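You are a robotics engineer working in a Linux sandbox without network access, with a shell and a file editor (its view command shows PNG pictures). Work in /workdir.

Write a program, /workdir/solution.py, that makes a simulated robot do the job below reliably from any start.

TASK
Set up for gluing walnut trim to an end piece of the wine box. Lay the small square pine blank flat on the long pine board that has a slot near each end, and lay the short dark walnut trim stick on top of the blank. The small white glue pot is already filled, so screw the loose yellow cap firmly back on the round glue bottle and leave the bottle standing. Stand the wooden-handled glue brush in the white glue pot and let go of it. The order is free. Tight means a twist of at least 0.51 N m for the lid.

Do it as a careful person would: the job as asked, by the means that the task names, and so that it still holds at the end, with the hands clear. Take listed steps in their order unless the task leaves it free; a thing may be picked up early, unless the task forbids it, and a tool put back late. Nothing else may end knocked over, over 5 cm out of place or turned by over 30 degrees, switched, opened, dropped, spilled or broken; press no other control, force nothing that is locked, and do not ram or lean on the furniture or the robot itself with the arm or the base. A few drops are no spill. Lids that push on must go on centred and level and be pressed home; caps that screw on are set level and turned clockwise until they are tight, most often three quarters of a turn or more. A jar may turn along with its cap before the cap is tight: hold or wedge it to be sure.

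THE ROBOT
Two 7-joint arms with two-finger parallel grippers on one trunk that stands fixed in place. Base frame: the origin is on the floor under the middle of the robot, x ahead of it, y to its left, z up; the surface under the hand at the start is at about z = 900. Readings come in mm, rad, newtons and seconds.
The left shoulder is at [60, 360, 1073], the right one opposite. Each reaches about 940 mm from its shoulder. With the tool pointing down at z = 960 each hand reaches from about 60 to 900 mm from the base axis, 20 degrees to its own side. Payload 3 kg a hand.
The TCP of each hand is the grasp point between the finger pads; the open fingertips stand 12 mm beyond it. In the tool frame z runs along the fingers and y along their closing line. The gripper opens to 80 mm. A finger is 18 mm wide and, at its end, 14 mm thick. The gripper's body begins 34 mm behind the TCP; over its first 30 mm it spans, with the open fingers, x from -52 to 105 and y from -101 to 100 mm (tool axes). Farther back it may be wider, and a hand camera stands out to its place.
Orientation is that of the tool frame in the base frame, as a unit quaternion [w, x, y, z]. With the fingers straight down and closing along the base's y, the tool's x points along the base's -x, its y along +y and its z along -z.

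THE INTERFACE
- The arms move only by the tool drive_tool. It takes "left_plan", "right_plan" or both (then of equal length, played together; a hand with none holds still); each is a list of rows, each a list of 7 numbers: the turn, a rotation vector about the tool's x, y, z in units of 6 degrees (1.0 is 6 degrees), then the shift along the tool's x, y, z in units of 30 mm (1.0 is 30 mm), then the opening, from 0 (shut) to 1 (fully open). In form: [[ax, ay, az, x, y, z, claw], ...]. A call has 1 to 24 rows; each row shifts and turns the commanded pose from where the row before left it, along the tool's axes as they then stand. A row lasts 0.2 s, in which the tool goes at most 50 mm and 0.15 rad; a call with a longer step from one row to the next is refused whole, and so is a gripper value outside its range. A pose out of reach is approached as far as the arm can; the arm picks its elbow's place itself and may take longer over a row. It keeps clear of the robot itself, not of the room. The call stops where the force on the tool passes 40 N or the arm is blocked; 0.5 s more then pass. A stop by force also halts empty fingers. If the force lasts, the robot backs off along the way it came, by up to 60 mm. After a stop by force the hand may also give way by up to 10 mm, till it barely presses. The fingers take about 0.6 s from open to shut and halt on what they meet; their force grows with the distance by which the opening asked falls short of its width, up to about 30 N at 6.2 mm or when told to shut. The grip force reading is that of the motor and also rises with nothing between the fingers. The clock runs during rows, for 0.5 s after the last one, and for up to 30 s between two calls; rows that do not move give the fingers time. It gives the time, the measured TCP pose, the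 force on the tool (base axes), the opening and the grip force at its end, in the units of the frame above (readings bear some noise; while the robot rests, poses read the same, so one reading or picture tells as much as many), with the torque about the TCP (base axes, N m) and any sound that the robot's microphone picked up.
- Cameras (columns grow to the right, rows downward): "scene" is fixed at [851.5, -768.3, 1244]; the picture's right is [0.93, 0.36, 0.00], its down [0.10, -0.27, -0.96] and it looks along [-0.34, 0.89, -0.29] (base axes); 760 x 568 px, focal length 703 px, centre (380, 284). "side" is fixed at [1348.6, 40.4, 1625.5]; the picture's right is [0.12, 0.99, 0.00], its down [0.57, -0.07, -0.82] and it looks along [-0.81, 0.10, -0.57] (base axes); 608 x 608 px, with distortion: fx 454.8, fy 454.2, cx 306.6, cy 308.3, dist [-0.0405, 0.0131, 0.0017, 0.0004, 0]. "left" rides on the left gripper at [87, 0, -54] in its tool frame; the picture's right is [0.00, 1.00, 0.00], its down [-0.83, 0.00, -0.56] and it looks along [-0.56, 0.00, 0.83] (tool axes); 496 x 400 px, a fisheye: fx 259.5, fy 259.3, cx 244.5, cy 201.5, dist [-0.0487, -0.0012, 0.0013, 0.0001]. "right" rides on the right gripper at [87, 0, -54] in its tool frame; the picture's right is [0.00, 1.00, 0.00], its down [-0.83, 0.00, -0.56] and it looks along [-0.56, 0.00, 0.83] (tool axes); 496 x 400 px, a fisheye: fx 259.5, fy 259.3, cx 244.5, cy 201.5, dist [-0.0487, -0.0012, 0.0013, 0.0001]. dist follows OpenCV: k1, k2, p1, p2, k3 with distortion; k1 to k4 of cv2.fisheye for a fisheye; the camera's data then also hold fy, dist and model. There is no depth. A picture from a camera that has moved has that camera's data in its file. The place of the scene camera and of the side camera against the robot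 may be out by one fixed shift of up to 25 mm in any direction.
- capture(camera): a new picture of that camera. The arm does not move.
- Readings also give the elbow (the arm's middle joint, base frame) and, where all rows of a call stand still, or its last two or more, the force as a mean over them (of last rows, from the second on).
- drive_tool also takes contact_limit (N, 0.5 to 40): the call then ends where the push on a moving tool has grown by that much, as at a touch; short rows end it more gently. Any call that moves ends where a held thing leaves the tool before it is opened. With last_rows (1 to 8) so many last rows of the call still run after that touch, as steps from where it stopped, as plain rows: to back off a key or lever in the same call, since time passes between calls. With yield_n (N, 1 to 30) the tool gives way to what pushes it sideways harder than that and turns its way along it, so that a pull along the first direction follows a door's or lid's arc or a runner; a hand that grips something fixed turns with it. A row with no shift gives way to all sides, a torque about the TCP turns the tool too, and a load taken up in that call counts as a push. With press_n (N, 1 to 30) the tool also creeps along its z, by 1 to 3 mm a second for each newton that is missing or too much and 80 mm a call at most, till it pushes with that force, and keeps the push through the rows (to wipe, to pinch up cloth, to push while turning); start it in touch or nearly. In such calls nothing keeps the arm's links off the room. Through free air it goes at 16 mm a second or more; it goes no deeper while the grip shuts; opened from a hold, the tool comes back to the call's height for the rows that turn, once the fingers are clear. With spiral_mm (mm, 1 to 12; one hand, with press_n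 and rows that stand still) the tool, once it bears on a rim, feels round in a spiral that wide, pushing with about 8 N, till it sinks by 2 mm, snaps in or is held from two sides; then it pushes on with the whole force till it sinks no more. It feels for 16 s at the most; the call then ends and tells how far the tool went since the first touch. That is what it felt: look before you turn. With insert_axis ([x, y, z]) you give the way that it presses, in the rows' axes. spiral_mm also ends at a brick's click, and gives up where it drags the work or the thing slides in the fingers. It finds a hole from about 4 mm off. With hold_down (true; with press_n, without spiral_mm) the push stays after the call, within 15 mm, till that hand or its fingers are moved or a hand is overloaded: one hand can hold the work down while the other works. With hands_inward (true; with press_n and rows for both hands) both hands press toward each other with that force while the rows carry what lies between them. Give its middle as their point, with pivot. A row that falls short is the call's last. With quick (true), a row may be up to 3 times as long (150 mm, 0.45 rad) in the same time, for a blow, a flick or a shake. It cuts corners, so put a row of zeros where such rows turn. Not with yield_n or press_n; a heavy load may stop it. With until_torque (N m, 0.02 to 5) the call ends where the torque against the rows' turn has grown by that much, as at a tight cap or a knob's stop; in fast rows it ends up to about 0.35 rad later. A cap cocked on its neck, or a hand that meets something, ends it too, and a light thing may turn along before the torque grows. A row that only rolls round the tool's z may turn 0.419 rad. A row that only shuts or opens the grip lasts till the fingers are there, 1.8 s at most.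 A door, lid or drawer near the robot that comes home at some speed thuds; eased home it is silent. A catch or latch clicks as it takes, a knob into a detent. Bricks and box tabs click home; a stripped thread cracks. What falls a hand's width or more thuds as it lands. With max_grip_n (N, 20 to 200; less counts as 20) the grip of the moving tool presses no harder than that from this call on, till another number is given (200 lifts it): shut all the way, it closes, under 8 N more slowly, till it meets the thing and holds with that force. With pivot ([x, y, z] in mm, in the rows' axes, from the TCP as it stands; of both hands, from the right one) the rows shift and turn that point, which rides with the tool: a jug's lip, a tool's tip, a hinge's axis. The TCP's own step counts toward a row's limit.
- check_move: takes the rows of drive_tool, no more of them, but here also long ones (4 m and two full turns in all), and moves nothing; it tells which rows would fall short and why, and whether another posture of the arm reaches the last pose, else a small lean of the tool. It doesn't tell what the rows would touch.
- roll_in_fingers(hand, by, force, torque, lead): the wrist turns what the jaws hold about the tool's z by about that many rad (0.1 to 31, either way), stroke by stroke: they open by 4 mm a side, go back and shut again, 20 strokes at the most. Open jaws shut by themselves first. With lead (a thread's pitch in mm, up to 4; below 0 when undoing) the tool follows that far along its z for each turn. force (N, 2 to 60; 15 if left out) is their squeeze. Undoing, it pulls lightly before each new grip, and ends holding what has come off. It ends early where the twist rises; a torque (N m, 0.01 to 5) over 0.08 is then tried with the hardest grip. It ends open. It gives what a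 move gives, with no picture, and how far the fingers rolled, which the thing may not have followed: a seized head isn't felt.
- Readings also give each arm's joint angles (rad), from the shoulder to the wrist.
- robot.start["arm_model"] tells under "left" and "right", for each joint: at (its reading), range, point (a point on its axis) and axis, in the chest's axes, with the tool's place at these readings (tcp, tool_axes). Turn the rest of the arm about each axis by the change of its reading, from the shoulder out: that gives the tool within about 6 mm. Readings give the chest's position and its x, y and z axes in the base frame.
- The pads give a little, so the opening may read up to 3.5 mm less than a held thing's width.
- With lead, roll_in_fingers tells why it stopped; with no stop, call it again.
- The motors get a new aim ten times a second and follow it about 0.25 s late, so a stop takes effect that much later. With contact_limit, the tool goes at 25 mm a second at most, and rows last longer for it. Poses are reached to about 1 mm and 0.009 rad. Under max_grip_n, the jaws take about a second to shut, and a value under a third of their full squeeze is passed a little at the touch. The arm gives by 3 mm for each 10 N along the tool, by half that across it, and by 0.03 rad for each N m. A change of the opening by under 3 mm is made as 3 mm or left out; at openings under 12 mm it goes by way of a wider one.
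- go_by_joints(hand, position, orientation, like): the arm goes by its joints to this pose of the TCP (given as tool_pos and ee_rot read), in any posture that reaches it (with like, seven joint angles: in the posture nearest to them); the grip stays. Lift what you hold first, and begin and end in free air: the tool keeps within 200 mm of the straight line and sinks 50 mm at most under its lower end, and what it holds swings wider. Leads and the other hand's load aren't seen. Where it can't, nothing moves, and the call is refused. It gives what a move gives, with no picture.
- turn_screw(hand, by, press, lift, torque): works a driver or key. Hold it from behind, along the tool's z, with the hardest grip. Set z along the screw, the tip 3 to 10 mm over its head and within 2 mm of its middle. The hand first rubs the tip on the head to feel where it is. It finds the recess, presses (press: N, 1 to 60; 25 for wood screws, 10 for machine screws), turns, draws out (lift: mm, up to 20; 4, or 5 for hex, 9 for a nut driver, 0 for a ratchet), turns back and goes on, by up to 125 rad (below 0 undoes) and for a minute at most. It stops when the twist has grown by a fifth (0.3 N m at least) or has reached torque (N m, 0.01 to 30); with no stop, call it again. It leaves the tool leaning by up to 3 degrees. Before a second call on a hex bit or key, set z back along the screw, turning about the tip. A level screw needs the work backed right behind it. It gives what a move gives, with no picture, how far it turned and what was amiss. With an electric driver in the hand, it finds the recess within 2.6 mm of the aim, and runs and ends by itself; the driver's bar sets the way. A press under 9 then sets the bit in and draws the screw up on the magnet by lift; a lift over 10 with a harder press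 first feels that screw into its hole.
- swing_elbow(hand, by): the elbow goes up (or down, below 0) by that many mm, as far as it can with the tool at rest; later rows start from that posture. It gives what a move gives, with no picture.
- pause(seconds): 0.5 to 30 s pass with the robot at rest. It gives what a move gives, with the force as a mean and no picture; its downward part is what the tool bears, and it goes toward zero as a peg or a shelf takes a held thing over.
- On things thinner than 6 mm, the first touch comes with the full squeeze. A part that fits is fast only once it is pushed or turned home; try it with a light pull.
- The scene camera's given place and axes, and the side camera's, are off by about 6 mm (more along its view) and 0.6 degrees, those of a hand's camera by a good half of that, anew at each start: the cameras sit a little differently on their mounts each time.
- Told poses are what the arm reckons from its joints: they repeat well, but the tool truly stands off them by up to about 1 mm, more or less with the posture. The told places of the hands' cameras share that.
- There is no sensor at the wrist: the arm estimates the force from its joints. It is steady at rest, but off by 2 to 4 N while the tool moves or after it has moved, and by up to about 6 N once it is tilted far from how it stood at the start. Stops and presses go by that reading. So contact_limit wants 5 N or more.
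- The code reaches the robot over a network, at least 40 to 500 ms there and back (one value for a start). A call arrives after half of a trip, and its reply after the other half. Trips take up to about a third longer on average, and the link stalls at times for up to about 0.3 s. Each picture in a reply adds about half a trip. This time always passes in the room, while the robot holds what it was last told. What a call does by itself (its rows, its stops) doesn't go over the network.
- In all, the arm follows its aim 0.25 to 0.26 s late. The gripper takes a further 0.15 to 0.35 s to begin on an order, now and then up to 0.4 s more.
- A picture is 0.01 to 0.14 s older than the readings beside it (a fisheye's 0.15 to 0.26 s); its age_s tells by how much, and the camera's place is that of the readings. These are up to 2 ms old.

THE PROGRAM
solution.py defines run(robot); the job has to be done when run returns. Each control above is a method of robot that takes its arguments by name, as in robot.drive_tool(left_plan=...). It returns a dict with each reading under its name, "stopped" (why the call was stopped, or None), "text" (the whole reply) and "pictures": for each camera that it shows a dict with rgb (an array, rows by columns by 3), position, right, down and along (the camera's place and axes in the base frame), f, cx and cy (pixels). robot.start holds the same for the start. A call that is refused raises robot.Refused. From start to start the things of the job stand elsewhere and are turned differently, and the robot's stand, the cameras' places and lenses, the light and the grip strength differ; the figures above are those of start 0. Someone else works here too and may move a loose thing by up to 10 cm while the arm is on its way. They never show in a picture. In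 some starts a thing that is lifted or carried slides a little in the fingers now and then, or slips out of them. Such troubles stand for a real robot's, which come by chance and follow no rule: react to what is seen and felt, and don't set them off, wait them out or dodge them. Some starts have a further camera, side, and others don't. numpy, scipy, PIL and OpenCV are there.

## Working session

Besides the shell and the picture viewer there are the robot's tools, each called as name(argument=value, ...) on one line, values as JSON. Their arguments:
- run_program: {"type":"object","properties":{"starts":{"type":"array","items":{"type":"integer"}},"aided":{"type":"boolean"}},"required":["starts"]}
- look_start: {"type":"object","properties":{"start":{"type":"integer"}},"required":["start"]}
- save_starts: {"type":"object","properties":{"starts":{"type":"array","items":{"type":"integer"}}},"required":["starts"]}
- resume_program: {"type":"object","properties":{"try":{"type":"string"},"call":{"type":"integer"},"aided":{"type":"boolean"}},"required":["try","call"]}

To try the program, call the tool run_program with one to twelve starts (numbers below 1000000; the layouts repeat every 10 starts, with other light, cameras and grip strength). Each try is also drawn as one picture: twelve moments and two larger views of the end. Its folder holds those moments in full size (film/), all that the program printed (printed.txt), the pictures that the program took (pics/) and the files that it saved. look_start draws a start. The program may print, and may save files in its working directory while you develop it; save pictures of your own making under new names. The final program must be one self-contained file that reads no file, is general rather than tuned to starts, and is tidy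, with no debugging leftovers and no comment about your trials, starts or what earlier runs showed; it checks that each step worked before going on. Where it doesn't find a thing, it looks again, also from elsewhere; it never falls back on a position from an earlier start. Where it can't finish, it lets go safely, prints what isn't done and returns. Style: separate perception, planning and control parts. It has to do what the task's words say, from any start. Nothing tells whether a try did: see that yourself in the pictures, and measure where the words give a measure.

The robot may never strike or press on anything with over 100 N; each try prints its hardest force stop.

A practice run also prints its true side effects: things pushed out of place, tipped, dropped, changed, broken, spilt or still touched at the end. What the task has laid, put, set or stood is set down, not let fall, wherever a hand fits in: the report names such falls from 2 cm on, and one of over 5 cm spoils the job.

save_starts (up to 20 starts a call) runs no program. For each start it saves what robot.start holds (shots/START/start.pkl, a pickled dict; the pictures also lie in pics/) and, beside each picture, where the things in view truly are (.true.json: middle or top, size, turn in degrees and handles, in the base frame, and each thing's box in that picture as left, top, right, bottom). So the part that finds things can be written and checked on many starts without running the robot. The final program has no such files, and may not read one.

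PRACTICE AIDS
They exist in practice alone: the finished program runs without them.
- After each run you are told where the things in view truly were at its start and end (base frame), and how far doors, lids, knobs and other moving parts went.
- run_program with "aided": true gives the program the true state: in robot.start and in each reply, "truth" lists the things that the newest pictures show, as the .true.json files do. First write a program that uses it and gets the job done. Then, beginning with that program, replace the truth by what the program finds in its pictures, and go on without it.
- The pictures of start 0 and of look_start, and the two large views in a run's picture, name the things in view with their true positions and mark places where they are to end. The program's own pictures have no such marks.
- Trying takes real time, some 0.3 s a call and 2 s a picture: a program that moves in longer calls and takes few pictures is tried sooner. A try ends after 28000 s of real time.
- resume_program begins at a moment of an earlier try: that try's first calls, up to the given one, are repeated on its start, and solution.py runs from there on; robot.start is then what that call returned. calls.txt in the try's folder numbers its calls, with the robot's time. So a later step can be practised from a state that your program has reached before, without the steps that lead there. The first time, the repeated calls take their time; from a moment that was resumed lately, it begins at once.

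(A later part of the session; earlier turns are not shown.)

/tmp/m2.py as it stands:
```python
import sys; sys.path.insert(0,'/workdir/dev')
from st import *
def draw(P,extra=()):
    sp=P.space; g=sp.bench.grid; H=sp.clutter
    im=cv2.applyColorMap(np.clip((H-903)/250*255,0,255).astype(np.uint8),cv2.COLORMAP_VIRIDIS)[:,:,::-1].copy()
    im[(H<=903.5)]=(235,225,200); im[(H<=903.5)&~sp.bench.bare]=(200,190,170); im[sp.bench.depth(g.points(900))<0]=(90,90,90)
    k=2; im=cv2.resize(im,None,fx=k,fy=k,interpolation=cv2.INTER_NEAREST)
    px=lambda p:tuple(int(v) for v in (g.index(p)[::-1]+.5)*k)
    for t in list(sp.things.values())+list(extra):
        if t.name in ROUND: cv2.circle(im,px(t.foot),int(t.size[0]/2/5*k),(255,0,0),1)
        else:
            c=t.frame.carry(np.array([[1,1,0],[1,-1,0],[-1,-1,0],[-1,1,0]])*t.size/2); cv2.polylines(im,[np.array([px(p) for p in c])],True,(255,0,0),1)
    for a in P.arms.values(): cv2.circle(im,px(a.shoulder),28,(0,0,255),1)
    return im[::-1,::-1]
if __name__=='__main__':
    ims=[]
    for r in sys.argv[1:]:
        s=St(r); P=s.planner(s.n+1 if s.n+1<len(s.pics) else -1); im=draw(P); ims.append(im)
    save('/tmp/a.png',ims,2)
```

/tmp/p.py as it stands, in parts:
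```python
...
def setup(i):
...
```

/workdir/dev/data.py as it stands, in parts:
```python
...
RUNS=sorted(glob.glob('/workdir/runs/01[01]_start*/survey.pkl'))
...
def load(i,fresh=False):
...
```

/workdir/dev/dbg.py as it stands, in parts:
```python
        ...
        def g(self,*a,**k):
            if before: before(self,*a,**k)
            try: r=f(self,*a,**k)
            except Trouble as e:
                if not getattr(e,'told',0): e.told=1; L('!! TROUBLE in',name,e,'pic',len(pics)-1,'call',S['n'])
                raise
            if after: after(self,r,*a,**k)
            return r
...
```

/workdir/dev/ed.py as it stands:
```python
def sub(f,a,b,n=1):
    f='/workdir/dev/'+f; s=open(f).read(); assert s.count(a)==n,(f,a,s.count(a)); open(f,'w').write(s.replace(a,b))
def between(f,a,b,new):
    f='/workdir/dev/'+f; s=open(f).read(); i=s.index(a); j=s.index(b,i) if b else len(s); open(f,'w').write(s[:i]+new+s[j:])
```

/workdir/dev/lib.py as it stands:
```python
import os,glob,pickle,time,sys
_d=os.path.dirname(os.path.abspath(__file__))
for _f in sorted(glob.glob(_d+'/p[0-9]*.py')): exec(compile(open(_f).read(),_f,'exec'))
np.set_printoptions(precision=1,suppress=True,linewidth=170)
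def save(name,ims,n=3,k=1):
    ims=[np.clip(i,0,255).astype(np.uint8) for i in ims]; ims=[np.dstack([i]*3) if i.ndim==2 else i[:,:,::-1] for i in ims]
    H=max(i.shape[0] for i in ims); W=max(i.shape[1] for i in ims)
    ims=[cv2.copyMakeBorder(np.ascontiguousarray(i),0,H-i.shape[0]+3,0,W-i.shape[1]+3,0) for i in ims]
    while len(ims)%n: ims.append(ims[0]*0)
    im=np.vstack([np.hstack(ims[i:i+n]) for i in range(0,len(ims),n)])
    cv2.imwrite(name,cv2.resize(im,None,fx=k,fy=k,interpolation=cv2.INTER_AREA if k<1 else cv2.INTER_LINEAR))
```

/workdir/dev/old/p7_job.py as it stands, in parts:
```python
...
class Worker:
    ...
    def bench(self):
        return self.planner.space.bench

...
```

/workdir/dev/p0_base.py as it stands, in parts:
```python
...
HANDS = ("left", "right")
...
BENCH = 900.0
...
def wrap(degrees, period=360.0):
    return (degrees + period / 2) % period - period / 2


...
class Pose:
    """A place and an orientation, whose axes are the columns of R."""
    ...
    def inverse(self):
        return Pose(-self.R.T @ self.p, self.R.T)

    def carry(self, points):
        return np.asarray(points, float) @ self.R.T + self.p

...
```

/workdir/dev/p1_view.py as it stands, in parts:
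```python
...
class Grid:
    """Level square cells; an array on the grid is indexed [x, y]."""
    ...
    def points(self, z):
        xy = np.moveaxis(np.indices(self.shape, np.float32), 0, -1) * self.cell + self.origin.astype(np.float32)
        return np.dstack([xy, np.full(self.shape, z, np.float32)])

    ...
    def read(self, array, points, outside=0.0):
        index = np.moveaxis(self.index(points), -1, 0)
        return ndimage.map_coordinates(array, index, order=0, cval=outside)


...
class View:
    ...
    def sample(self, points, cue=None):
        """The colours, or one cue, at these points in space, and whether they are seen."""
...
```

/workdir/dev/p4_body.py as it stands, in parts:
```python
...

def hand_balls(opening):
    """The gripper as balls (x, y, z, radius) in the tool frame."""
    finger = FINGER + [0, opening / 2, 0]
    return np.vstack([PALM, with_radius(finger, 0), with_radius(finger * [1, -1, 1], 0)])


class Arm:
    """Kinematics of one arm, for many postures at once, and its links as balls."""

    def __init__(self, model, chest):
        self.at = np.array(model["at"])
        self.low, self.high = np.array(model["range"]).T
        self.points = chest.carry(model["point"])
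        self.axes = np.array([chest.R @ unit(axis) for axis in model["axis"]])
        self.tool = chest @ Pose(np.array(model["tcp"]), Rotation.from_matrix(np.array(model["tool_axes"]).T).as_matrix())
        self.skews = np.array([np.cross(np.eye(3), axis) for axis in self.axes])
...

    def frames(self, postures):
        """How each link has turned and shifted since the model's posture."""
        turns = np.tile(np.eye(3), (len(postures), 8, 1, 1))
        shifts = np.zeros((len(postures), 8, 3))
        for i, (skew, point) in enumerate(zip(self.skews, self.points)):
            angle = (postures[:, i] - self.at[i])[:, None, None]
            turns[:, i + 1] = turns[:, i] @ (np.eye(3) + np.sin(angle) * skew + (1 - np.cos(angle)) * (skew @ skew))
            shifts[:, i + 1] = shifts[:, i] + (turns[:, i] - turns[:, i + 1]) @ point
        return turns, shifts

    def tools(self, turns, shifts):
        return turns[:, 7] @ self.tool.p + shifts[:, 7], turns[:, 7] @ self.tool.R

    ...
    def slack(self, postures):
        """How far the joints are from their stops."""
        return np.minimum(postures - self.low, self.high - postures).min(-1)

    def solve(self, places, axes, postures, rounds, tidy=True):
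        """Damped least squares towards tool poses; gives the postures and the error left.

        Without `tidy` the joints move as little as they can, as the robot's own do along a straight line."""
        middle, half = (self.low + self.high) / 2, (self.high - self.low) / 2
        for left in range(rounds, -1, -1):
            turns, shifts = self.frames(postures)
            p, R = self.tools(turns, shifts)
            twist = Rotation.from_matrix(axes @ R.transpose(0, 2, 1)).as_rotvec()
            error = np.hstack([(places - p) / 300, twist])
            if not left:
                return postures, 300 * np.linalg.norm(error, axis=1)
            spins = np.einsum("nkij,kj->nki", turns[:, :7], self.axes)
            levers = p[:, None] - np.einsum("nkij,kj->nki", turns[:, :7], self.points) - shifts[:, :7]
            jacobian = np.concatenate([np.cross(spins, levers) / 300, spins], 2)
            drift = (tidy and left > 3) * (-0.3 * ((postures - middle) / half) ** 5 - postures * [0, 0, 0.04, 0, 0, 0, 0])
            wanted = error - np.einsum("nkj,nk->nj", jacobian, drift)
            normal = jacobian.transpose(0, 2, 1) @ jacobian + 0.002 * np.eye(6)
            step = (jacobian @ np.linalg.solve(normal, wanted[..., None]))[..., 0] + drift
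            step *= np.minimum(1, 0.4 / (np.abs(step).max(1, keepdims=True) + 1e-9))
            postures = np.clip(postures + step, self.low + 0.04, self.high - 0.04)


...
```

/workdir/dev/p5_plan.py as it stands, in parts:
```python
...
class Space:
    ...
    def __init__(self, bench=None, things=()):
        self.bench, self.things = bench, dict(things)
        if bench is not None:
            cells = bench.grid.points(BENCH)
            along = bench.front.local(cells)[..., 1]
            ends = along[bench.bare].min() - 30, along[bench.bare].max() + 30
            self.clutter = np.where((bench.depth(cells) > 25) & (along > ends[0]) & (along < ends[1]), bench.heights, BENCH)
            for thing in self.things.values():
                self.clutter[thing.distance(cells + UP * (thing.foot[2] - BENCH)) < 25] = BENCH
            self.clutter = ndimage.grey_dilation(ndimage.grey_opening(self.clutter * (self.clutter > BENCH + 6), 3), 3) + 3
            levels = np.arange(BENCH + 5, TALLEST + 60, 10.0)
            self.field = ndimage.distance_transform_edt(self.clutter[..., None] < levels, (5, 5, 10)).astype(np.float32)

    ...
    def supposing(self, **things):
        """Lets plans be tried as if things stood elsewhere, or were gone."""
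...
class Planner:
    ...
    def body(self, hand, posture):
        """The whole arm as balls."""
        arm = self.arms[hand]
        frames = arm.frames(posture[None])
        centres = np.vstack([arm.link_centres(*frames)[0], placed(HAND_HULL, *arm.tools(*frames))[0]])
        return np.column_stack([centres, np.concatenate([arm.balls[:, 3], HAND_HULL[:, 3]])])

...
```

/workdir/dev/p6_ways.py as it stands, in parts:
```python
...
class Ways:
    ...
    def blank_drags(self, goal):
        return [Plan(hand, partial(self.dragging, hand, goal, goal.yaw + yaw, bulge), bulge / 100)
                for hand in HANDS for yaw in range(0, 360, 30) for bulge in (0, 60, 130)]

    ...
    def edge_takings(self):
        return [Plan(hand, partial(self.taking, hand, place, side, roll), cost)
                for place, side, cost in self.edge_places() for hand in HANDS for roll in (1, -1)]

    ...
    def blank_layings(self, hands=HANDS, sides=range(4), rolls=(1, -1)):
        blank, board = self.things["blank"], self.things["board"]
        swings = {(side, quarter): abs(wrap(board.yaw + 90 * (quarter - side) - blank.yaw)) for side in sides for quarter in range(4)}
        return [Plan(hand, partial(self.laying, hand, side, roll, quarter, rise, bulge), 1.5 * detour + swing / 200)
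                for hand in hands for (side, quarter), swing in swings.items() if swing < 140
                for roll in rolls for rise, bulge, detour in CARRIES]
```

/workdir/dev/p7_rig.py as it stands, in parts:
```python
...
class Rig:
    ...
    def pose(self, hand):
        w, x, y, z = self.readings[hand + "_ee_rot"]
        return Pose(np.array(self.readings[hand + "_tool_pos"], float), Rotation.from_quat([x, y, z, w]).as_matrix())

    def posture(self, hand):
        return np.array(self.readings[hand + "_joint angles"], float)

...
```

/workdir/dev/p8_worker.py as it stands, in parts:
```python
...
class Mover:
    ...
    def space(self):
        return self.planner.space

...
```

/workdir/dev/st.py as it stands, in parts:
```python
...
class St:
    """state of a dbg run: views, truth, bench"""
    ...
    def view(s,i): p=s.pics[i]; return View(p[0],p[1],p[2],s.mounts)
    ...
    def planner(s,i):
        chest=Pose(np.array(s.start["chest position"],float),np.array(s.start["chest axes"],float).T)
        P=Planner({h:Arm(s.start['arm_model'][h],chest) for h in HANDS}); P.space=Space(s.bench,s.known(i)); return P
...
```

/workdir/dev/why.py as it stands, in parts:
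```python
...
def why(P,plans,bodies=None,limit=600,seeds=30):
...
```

View /tmp/a.png

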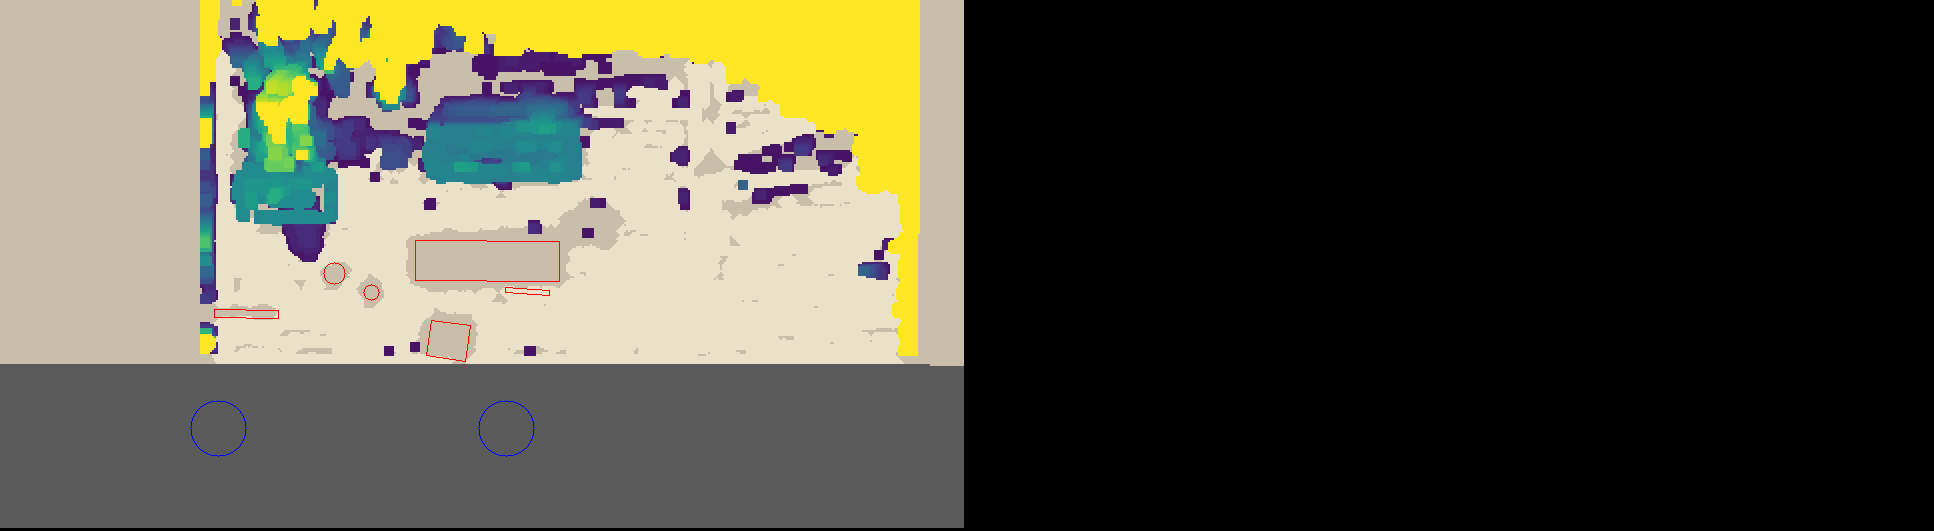

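```bash
cd /workdir/dev; cat > /tmp/o.py <<'E'
import sys; sys.path.insert(0,'/workdir/dev'); sys.path.insert(0,'/tmp')
from st import *
from m2 import draw
s=St(sys.argv[1]); n=int(sys.argv[2])
P=s.planner(s.n+1); g=s.bench.grid
views=[s.view(i) for i in range(n)]
G=Grid(g.origin,2.5,(g.shape[0]*2,g.shape[1]*2)); pts=G.points(900)
tot=np.zeros(pts.shape); W=np.zeros(pts.shape[:2])
for v in views:
    rgb,seen=v.sample(pts); rays=v.pose.p-pts; w=seen*(rays[...,2]*200/(rays**2).sum(-1))**12; tot+=rgb*w[...,None]; W+=w
im=(tot/(W[...,None]+1e-30))[::-1,::-1]
save('/tmp/a.png',[im,draw(P)],2)
E
python3 /tmp/o.py 023_start31 29
```

```text
(no output)
```

View /tmp/a.png

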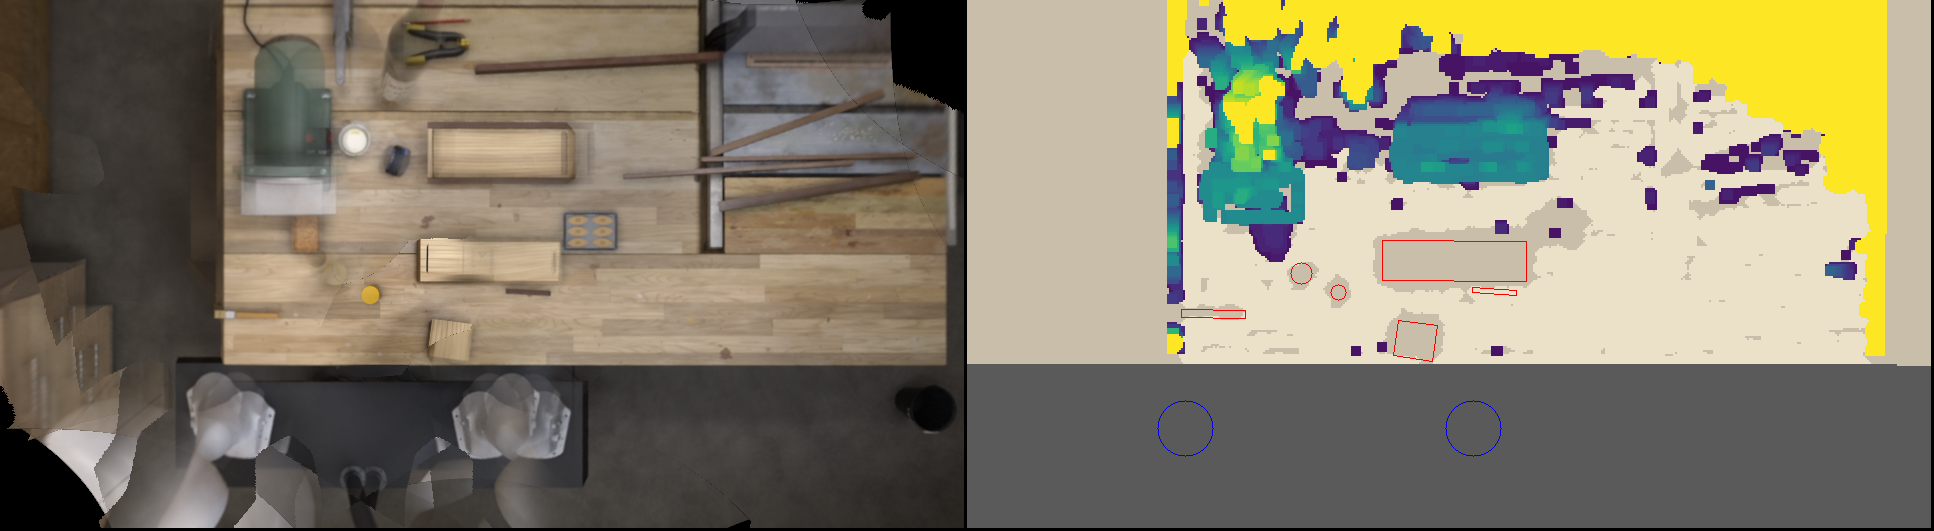

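```bash
cd /workdir/dev; ls; cat data.py; cat /tmp/p.py; ls /tmp/*.py /tmp/*.pkl; git status --short | head; git log --oneline | head -5
```

```text
build.py
cam.py
data.py
dbg.py
e1.py
e2.py
e3.py
e4.py
e5.py
e6.py
ed.py
k1.py
kin0.py
lib.py
mk6.sh
old
p0_base.py
p1_view.py
p2_bench.py
p3_things.py
p4_body.py
p5_plan.py
p6_ways.py
p7_rig.py
p8_worker.py
p9_job.py
s1.py
s2.py
st.py
v.py
why.py
xl.py
from lib import *
NAMES=dict(blank='square pine blank',board='slotted pine board',trim='short walnut trim',bottle='round glue bottle',cap='lid',brush='glue brush',pot='glue pot')
RUNS=sorted(glob.glob('/workdir/runs/01[01]_start*/survey.pkl'))
def truths(truth):
    return {k:Thing(k,np.array(truth[v]['centre'])-UP*SIZES[k][2]/2+UP*(0.5 if k=='brush' else 0),truth[v]['yaw']) for k,v in NAMES.items() if v in truth}
def load(i,fresh=False):
    st,pics,n=pickle.load(open(RUNS[i],'rb'))
    M={h:Pose(np.zeros(3),np.eye(3)) for h in HANDS}
    V=[View(h,p,w,M) for h,p,w,t in pics]
    f=f'/tmp/cal{i}.pkl'
    if fresh or not os.path.exists(f):
        calibrate(V[:n],M); calibrate(V[:n],M); pickle.dump({h:(m.p,m.R) for h,m in M.items()},open(f,'wb'))
    M.update({h:Pose(*v) for h,v in pickle.load(open(f,'rb')).items()})
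    return st,V[:n],V[n:],truths(pics[-1][3])
def bench_of(i,V,fresh=False):
    f=f'/tmp/bench{i}.pkl'
    if fresh or not os.path.exists(f): pickle.dump(map_bench(V),open(f,'wb'))
    return pickle.load(open(f,'rb'))
def col(h):
    c=cv2.applyColorMap(np.uint8(np.clip(np.sqrt(np.maximum(np.nan_to_num(h)-895,0)/330)*255,0,255)),cv2.COLORMAP_TURBO); return c[...,::-1]
import sys; sys.path.insert(0,'/workdir/dev')
from data import *
def setup(i):
    st,V,C,T=load(i); b=bench_of(i,V)
    chest=Pose(np.array(st["chest position"],float),np.array(st["chest axes"],float).T)
    arms={h:Arm(st["arm_model"][h],chest) for h in HANDS}; P=Planner(arms); P.space=Space(b,T); W=Ways(P)
    rests={}
    for h,a in arms.items():
        o=50*np.sign(a.shoulder[1]); p=Pose.down(at_height(a.shoulder+380*heading(o),1330),o); rests[h]=a.solve(p.p[None],p.R[None],a.at[None],40)[0][0]
    F=lambda plans,bodies={}:P.feasible(plans,rests,{h:P.body(h,rests[h]) for h in HANDS}|bodies,True)
    return P,W,F,T
def d(p): return 'NONE' if p is None else f"{p.hand} c{p.cost:.1f} "+' '.join(str((a.yaw,a.lean,a.opening,a.along)) if isinstance(a,Grip) else f'{a:.0f}' if isinstance(a,(int,float)) else '' for a in p.draft.args[1:])
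if __name__=='__main__':
  for i in map(int,sys.argv[1]):
    P,W,F,T=setup(i); print('== L',i)
    t=time.time(); print(' brush',d(next(F(W.brush_standings()),None)),round(time.time()-t,1),flush=True)
    t=time.time()
    with P.space.supposing(blank=Thing('blank',T['board'].top,T['board'].yaw)): print(' trim',d(next(F(W.trim_layings()),None)),round(time.time()-t,1),flush=True)
    t=time.time(); n=0
    for hold in F(W.bottle_holdings()):
        n+=1; body=P.body(hold.hand,hold.postures['grip'])
        with P.space.supposing(holder=Balls(body[-6:])): c=next(F(W.cappings(other(hold.hand)),{hold.hand:body[:-6]}),None)
        if c: print(' cap',n,d(hold),'|',d(c),round(time.time()-t,1),flush=True); break
    else: print(' cap NONE',n,round(time.time()-t,1))
    t=time.time()
    for n,(place,side,cost) in enumerate(W.edge_places()):
        with P.space.supposing(blank=place): l=next(F(W.blank_layings([side])),None)
        dr=l and next(F(W.blank_drags(place)),None)
        if dr: print(' blank',n,place.foot,round(place.yaw+90*side),d(l),'|',d(dr),round(time.time()-t,1),flush=True); break
        if time.time()-t>60: print(' blank timeout',n); break
    else: print(' blank NONE')
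/tmp/b.py
/tmp/b2.py
/tmp/bench0.pkl
/tmp/bench1.pkl
/tmp/bench2.pkl
/tmp/bench3.pkl
/tmp/bench4.pkl
/tmp/bench5.pkl
/tmp/bench6.pkl
/tmp/bench7.pkl
/tmp/bench8.pkl
/tmp/bench9.pkl
/tmp/c.py
/tmp/cal0.pkl
/tmp/cal1.pkl
/tmp/cal2.pkl
/tmp/cal3.pkl
/tmp/cal4.pkl
/tmp/cal5.pkl
/tmp/cal6.pkl
/tmp/cal7.pkl
/tmp/cal8.pkl
/tmp/cal9.pkl
/tmp/e.py
/tmp/m.py
/tmp/m2.py
/tmp/o.py
/tmp/p.py
/tmp/t.py
/tmp/t2.py
/tmp/w.pybash: git: command not found
bash: git: command not found
```

```bash
cd /workdir; for s in 30 34 37 39; do echo ---- $s; grep -E "TROUBLE|onward fails|no route|NONE|end real" runs/023_start$s/log.txt | cut -c1-260 | head -24; done; grep -n "go_by_joints" runs/023_start37/calls.txt | tail -3 | cut -c1-400
```

```text
---- 30
 570.5   begin NONE
 570.5 !! TROUBLE in lay_blank no way to the blank was found pic 42 call 283
 691.7 !! TROUBLE in watch the blank is not where it was pic 53 call 340
 768.0 !! TROUBLE in watch the blank is not where it was pic 61 call 384
 839.1 !! TROUBLE in watch the blank is not where it was pic 69 call 426
 885.1 !! TROUBLE in watch the pot is not where it was pic 73 call 453
 971.8 !! TROUBLE in go the left hand was stopped: stopped in row 5 (left hand): the held thing left the tool; the commanded pose is now the measured one pic 82 call 505
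1027.0 !! TROUBLE in stand_brush there is no room to work pic 88 call 539
1104.6 !! TROUBLE in stand_brush there is no room to work pic 94 call 568
1307.1 !! TROUBLE in watch the blank is not where it was pic 114 call 666
1379.2 !! TROUBLE in watch the blank is not where it was pic 122 call 708
1587.8 !! TROUBLE in stand_brush there is no room to work pic 141 call 829
1677.5 !! TROUBLE in stand_brush there is no room to work pic 147 call 863
1753.0 !! TROUBLE in stand_brush there is no room to work pic 153 call 890
1830.5 !! TROUBLE in stand_brush there is no room to work pic 159 call 919
1969.1 end real 4419 twist 0.76
---- 34
 342.3 !! TROUBLE in call go_by_joints was refused: it found no way there; nothing moved pic 34 call 197
 397.0 !! TROUBLE in cap_bottle there is no room to work pic 40 call 234
 483.8   begin NONE
 483.8 !! TROUBLE in cap_bottle no way to the bottle was found pic 46 call 272
 559.5 !! TROUBLE in cap_bottle there is no room to work pic 52 call 308
 661.5 !! TROUBLE in watch the blank is not where it was pic 57 call 338
 727.8 !! TROUBLE in watch the blank is not where it was pic 65 call 380
 791.7 !! TROUBLE in watch the blank is not where it was pic 73 call 424
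 863.4 !! TROUBLE in watch the blank is not where it was pic 81 call 470
1165.0 !! TROUBLE in cap_bottle there is no room to work pic 109 call 657
1249.6 !! TROUBLE in cap_bottle there is no room to work pic 115 call 693
1555.0 !! TROUBLE in watch the blank is not where it was pic 132 call 889
1619.8 !! TROUBLE in watch the blank is not where it was pic 140 call 932
1684.1 !! TROUBLE in watch the blank is not where it was pic 148 call 976
1748.6 !! TROUBLE in watch the blank is not where it was pic 156 call 1020
1902.2 end real 2331 twist 0.88625
---- 37
 168.8 !! TROUBLE in call go_by_joints was refused: it found no way there; nothing moved pic 18 call 96
 172.8 end real 99 twist 0.0
---- 39
 354.7   begin NONE
 354.7 !! TROUBLE in cap_bottle no way to the bottle was found pic 30 call 160
 492.2   begin NONE
 492.2 !! TROUBLE in seat_cap no way to the cap was found pic 38 call 207
 628.4   begin NONE
 628.4 !! TROUBLE in seat_cap no way to the cap was found pic 46 call 258
1062.8   begin NONE
1062.8 !! TROUBLE in lay_blank no way to the blank was found pic 68 call 460
1591.9 end real 1519 twist 0.7050000000000001
92:92 161.8 s go_by_joints
93:93 164.2 s go_by_joints
94:94 167.4 s go_by_joints
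```

```bash
cd /workdir/dev; python3 - <<'E'
from ed import *
sub('p5_plan.py','''            ends = along[bench.bare].min() - 30, along[bench.bare].max() + 30
''','''            ends = along[bench.bare].min() + 10, along[bench.bare].max() - 10
''')
sub('p5_plan.py','''            self.clutter = ndimage.grey_dilation(ndimage.grey_opening(self.clutter * (self.clutter > BENCH + 6), 3), 3) + 3
''','''            self.clutter = ndimage.grey_opening(self.clutter * (self.clutter > BENCH + 6), 3)
            parts, _ = ndimage.label(self.clutter)
            self.clutter = ndimage.grey_dilation(self.clutter * (np.bincount(parts.ravel())[parts] > 20), 3) + 3
''')
E
cat > /tmp/q.py <<'E'
import sys; sys.path.insert(0,'/workdir/dev'); sys.path.insert(0,'/tmp')
from why import *
P,W,F,T=setup(1)
print(T['blank'],P.space.bench.front)
t=time.time(); pl=W.edge_takings(); print(len(pl))
bodies={h:P.body(h,P.arms[h].at) for h in HANDS}
why(P,pl,None,400); print(time.time()-t)
t=time.time(); ok=list(F(pl)); print(len(ok),time.time()-t)
for p in ok[:40]:
    h,place,side,roll=p.draft.args
    print(h,place.foot,round(place.yaw+90*side),roll,round(p.cost,1),p.postures['grip'].round(2).tolist())
for p in ok[:3]:
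    h,place,side,roll=p.draft.args
    with P.space.supposing(blank=place): why(P,W.blank_layings([h],[side],[roll])); why(P,W.blank_drags(place))
E
python3 /tmp/q.py
```

```text
Thing(name='blank', foot=array([ 281., -214.,  900.]), yaw=-7.0, score=0.0, sighted=0.0) Pose(p=array([220.8,   0. , 900. ]), R=array([[ 1., -0.,  0.],
       [ 0.,  1.,  0.],
       [ 0.,  0.,  1.]]))
504
    {'l OK': 63, 'r entry IK q4': 57, 'l lift hits Lclutter': 41, 'r lift hits Lclutter': 35, 'r entry arm self': 35, 'l far entry': 32, 'l entry arm self': 27, 'r entry IK q6': 24, 'l far hover': 21, 'r OK': 10, 'r hover IK q4': 10, 'r entry IK q2': 6, 'r hover arm self': 5, 'r hover IK q7': 4} OK 63 10
8.151028394699097
12 3.625580072402954
left [ 238.3 -185.7  900. ] -15 1 3.4 [1.16, 0.57, 0.54, 2.24, -1.87, 1.75, 1.13]
left [ 234.8 -236.5  900. ] -30 1 3.8 [1.23, 0.53, 0.4, 2.27, -2.12, 1.54, 1.14]
left [ 234.8 -116.5  900. ] -30 1 4.2 [0.86, 0.41, 0.76, 2.64, -2.14, 1.71, 1.26]
left [ 234.8 -116.5  900. ] -30 -1 4.5 [1.06, 0.35, 0.57, 2.63, -2.09, 1.63, -1.85]
right [ 238.3 -562.4  900. ] 15 1 3.8 [-0.98, 0.27, -0.78, 2.83, 1.15, 1.79, -1.54]
right [ 238.3 -602.4  900. ] 15 1 3.5 [-0.81, 0.41, -0.92, 2.71, 1.23, 1.93, -1.52]
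right [ 234.8 -551.5  900. ] 30 1 3.8 [-0.66, 0.48, -0.98, 2.68, 1.06, 2.0, -1.61]
right [ 234.8 -511.5  900. ] 30 1 6.2 [-0.62, 0.41, -1.02, 2.79, 1.03, 1.93, -1.64]
right [ 239.1 -509.   900. ] 30 1 6.4 [-0.62, 0.41, -1.02, 2.79, 1.03, 1.93, -1.64]
right [ 234.8 -591.5  900. ] 30 1 3.9 [-0.69, 0.56, -0.96, 2.56, 1.1, 2.08, -1.58]
right [ 239.1 -549.   900. ] 30 1 4.0 [-0.66, 0.49, -0.98, 2.68, 1.06, 2.01, -1.61]
right [ 239.1 -589.   900. ] 30 1 4.0 [-0.69, 0.56, -0.96, 2.56, 1.1, 2.08, -1.58]
    {'l OK': 14, 'l far over': 6, 'l far via': 2, 'l via arm bottle': 1, 'l over arm bottle': 1} OK 14 0
    {'l OK': 30, 'r hover IK q4': 27, 'l entry arm self': 6, 'r above IK q4': 5, 'r hover arm self': 2, 'r hover IK q2': 2} OK 30 0
    {'l OK': 14, 'l far over': 6, 'l far via': 2, 'l via arm bottle': 1, 'l over IK q6': 1} OK 14 0
    {'r hover IK q4': 36, 'l OK': 35, 'l entry arm self': 1} OK 35 0
    {'l OK': 13, 'l far over': 7, 'l via hits bottle': 2, 'l over IK q6': 1, 'l far via': 1} OK 13 0
    {'l OK': 33, 'r above IK q4': 21, 'r above arm self': 6, 'r touch IK q4': 5, 'l above IK q7': 3, 'r OK': 2, 'r via arm self': 2} OK 33 2
```

```bash
cd /workdir/dev; cp -r . /workdir/dev_bak_a 2>/dev/null; python3 - <<'E'
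from ed import *
sub('p4_body.py','''class Arm:
''','''def angle_about(axis, start, end):
    """The turn about an axis that brings one direction nearest to another."""
    return np.arctan2(np.cross(start, end) @ axis, (start * end).sum(-1) - (start @ axis) * (end @ axis))


def two_turns(outer, inner, start, end, side):
    """The turns about two crossed axes that bring one direction to another; `side` picks one of the two pairs."""
    kept = (end @ outer)[..., None] * outer + (start @ inner)[..., None] * inner
    spare = (start ** 2).sum(-1) - (kept ** 2).sum(-1)
    middle = kept + (side * np.sqrt(np.where(spare > 0, spare, np.nan)))[..., None] * np.cross(outer, inner)
    return angle_about(outer, middle, end), angle_about(inner, start, middle)


class Arm:
''')
between('p4_body.py','    def frames(','    def tools(','''    def spin(self, joint, angles):
        skew, angles = self.skews[joint], angles[:, None, None]
        return np.eye(3) + np.sin(angles) * skew + (1 - np.cos(angles)) * (skew @ skew)

    def frames(self, postures):
        """How each link has turned and shifted since the model's posture."""
        turns = np.tile(np.eye(3), (len(postures), 8, 1, 1))
        shifts = np.zeros((len(postures), 8, 3))
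        for i, point in enumerate(self.points):
            turns[:, i + 1] = turns[:, i] @ self.spin(i, postures[:, i] - self.at[i])
            shifts[:, i + 1] = shifts[:, i] + (turns[:, i] - turns[:, i + 1]) @ point
        return turns, shifts

''')
between('p4_body.py','    def solve(','STAND =','''    def postures(self, pose):
        """Postures that give a pose, in closed form, for settings of the last joint all over its range."""
        shoulder, _, _, elbow, wrist, _, flange = self.points
        settings = np.arange(self.low[6], self.high[6], 0.1) - self.at[6]
        roll, wrist_side, shoulder_side = np.array(list(itertools.product(settings, (1, -1), (1, -1)))).T
        whole = pose @ self.tool.inverse()
        sixth = whole.R @ self.spin(6, -roll)
        reach = whole.carry(flange) + sixth @ (wrist - flange) - shoulder
        fore, upper = wrist - elbow, shoulder - elbow
        cosine = (fore @ fore + upper @ upper - (reach ** 2).sum(1)) / (2 * np.linalg.norm(fore) * np.linalg.norm(upper))
        folded = angle_about(self.axes[3], fore, upper)
        bend = folded - np.sign(folded) * np.arccos(np.where(np.abs(cosine) < 1, cosine, np.nan))
        twist, flex = two_turns(*self.axes[4:6], -np.einsum("nji,nj->ni", sixth, reach), self.spin(3, -bend) @ upper - fore, wrist_side)
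        third = sixth @ self.spin(5, -flex) @ self.spin(4, -twist) @ self.spin(3, -bend)
        slew, lift = two_turns(*self.axes[:2], self.axes[2], third @ self.axes[2], shoulder_side)
        swivel = angle_about(self.axes[2], self.axes[3], self.spin(1, -lift) @ self.spin(0, -slew) @ third @ self.axes[3])
        middle = (self.low + self.high) / 2
        postures = middle + wrap(self.at + np.column_stack([slew, lift, swivel, bend, twist, flex, roll]) - middle, 2 * np.pi)
        return postures[self.slack(postures) > SLACK]

    def solve(self, places, axes, postures, rounds):
        """Follows the tool to nearby poses with the least joint motion, as the robot does; also gives the error left."""
        for left in range(rounds, -1, -1):
            turns, shifts = self.frames(postures)
            p, R = self.tools(turns, shifts)
            twist = np.cross(R, axes, axis=1).sum(2) / 2
            error = np.hstack([(places - p) / 300, twist])
            if not left:
                return postures, 300 * np.linalg.norm(error, axis=1)
            spins = np.einsum("nkij,kj->nki", turns[:, :7], self.axes)
            levers = p[:, None] - np.einsum("nkij,kj->nki", turns[:, :7], self.points) - shifts[:, :7]
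            jacobian = np.concatenate([np.cross(spins, levers) / 300, spins], 2)
            normal = jacobian.transpose(0, 2, 1) @ jacobian + 0.002 * np.eye(6)
            step = (jacobian @ np.linalg.solve(normal, error[..., None]))[..., 0]
            step *= np.minimum(1, 0.4 / (np.abs(step).max(1, keepdims=True) + 1e-9))
            postures = np.clip(postures + step, self.low + 0.04, self.high - 0.04)


''')
sub('p4_body.py','''def hand_balls(''','''SLACK = 0.15


def hand_balls(''')
s=open('p4_body.py').read().replace('-20])])\n\n\nSLACK','-20])])\nSLACK'); open('p4_body.py','w').write(s)
E
cat > /tmp/q.py <<'E'
import sys; sys.path.insert(0,'/workdir/dev'); sys.path.insert(0,'/tmp')
from data import *
np.set_printoptions(precision=2)
for i in (0,1,5):
  st=pickle.load(open(RUNS[i],'rb'))[0]
  chest=Pose(np.array(st["chest position"],float),np.array(st["chest axes"],float).T)
  for h in HANDS:
    a=Arm(st["arm_model"][h],chest); rng=np.random.default_rng(0); E=[];N=[];D=[];t=time.time()
    for k in range(200):
        q=rng.uniform(a.low+.25,a.high-.25); q[3]=max(q[3],.8); p=a.pose(q); Q=a.postures(p); N.append(len(Q))
        if len(Q): pp,R=a.tools(*a.frames(Q)); E.append(np.linalg.norm(pp-p.p,axis=1).max()); D.append(np.abs(Q-q).max(1).min())
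    print(h,'n',np.percentile(N,[0,10,50,100]),'err',np.percentile(E,[50,90,100]),'near',np.percentile(D,[50,90,100]),(time.time()-t)/200)
print(a.points,a.axes,a.low,a.high)
E
python3 /tmp/q.py
```

```text
left n [  5.  12.  24. 124.] err [0.08 0.09 0.1 ] near [0.06 0.34 1.52] 0.0008988714218139648
right n [  5.  12.  24. 124.] err [0.12 0.14 0.15] near [0.06 0.34 1.52] 0.0008794808387756348
left n [  5.  12.  24. 124.] err [0.13 0.17 0.19] near [0.06 0.34 1.52] 0.0008801078796386719
right n [  5.  12.  24. 124.] err [0.13 0.17 0.18] near [0.06 0.34 1.52] 0.0008895409107208252
left n [  5.  12.  24. 124.] err [0.07 0.08 0.08] near [0.06 0.34 1.52] 0.0008536744117736817
right n [  5.  12.  24. 124.] err [0.07 0.08 0.09] near [0.06 0.34 1.52] 0.0008532333374023437
[[  60.  -360.1 1073.1]
 [  60.  -360.1 1073.1]
 [  59.8 -360.1 1389.1]
 [ 141.  -345.4 1389.1]
 [ 511.2 -278.1 1501.7]
 [ 511.2 -278.1 1501.7]
 [ 597.5 -262.6 1394.3]] [[ 0.    0.    1.  ]
 [-0.11  0.99  0.  ]
 [-0.   -0.    1.  ]
 [-0.18  0.98  0.  ]
 [ 0.98  0.18  0.08]
 [-0.18  0.98 -0.  ]
 [-0.   -0.   -1.  ]] [-2.86 -1.73 -2.86  0.1  -2.86 -0.58 -3.65] [2.86 1.73 2.86 3.04 2.86 3.12 2.08]
```

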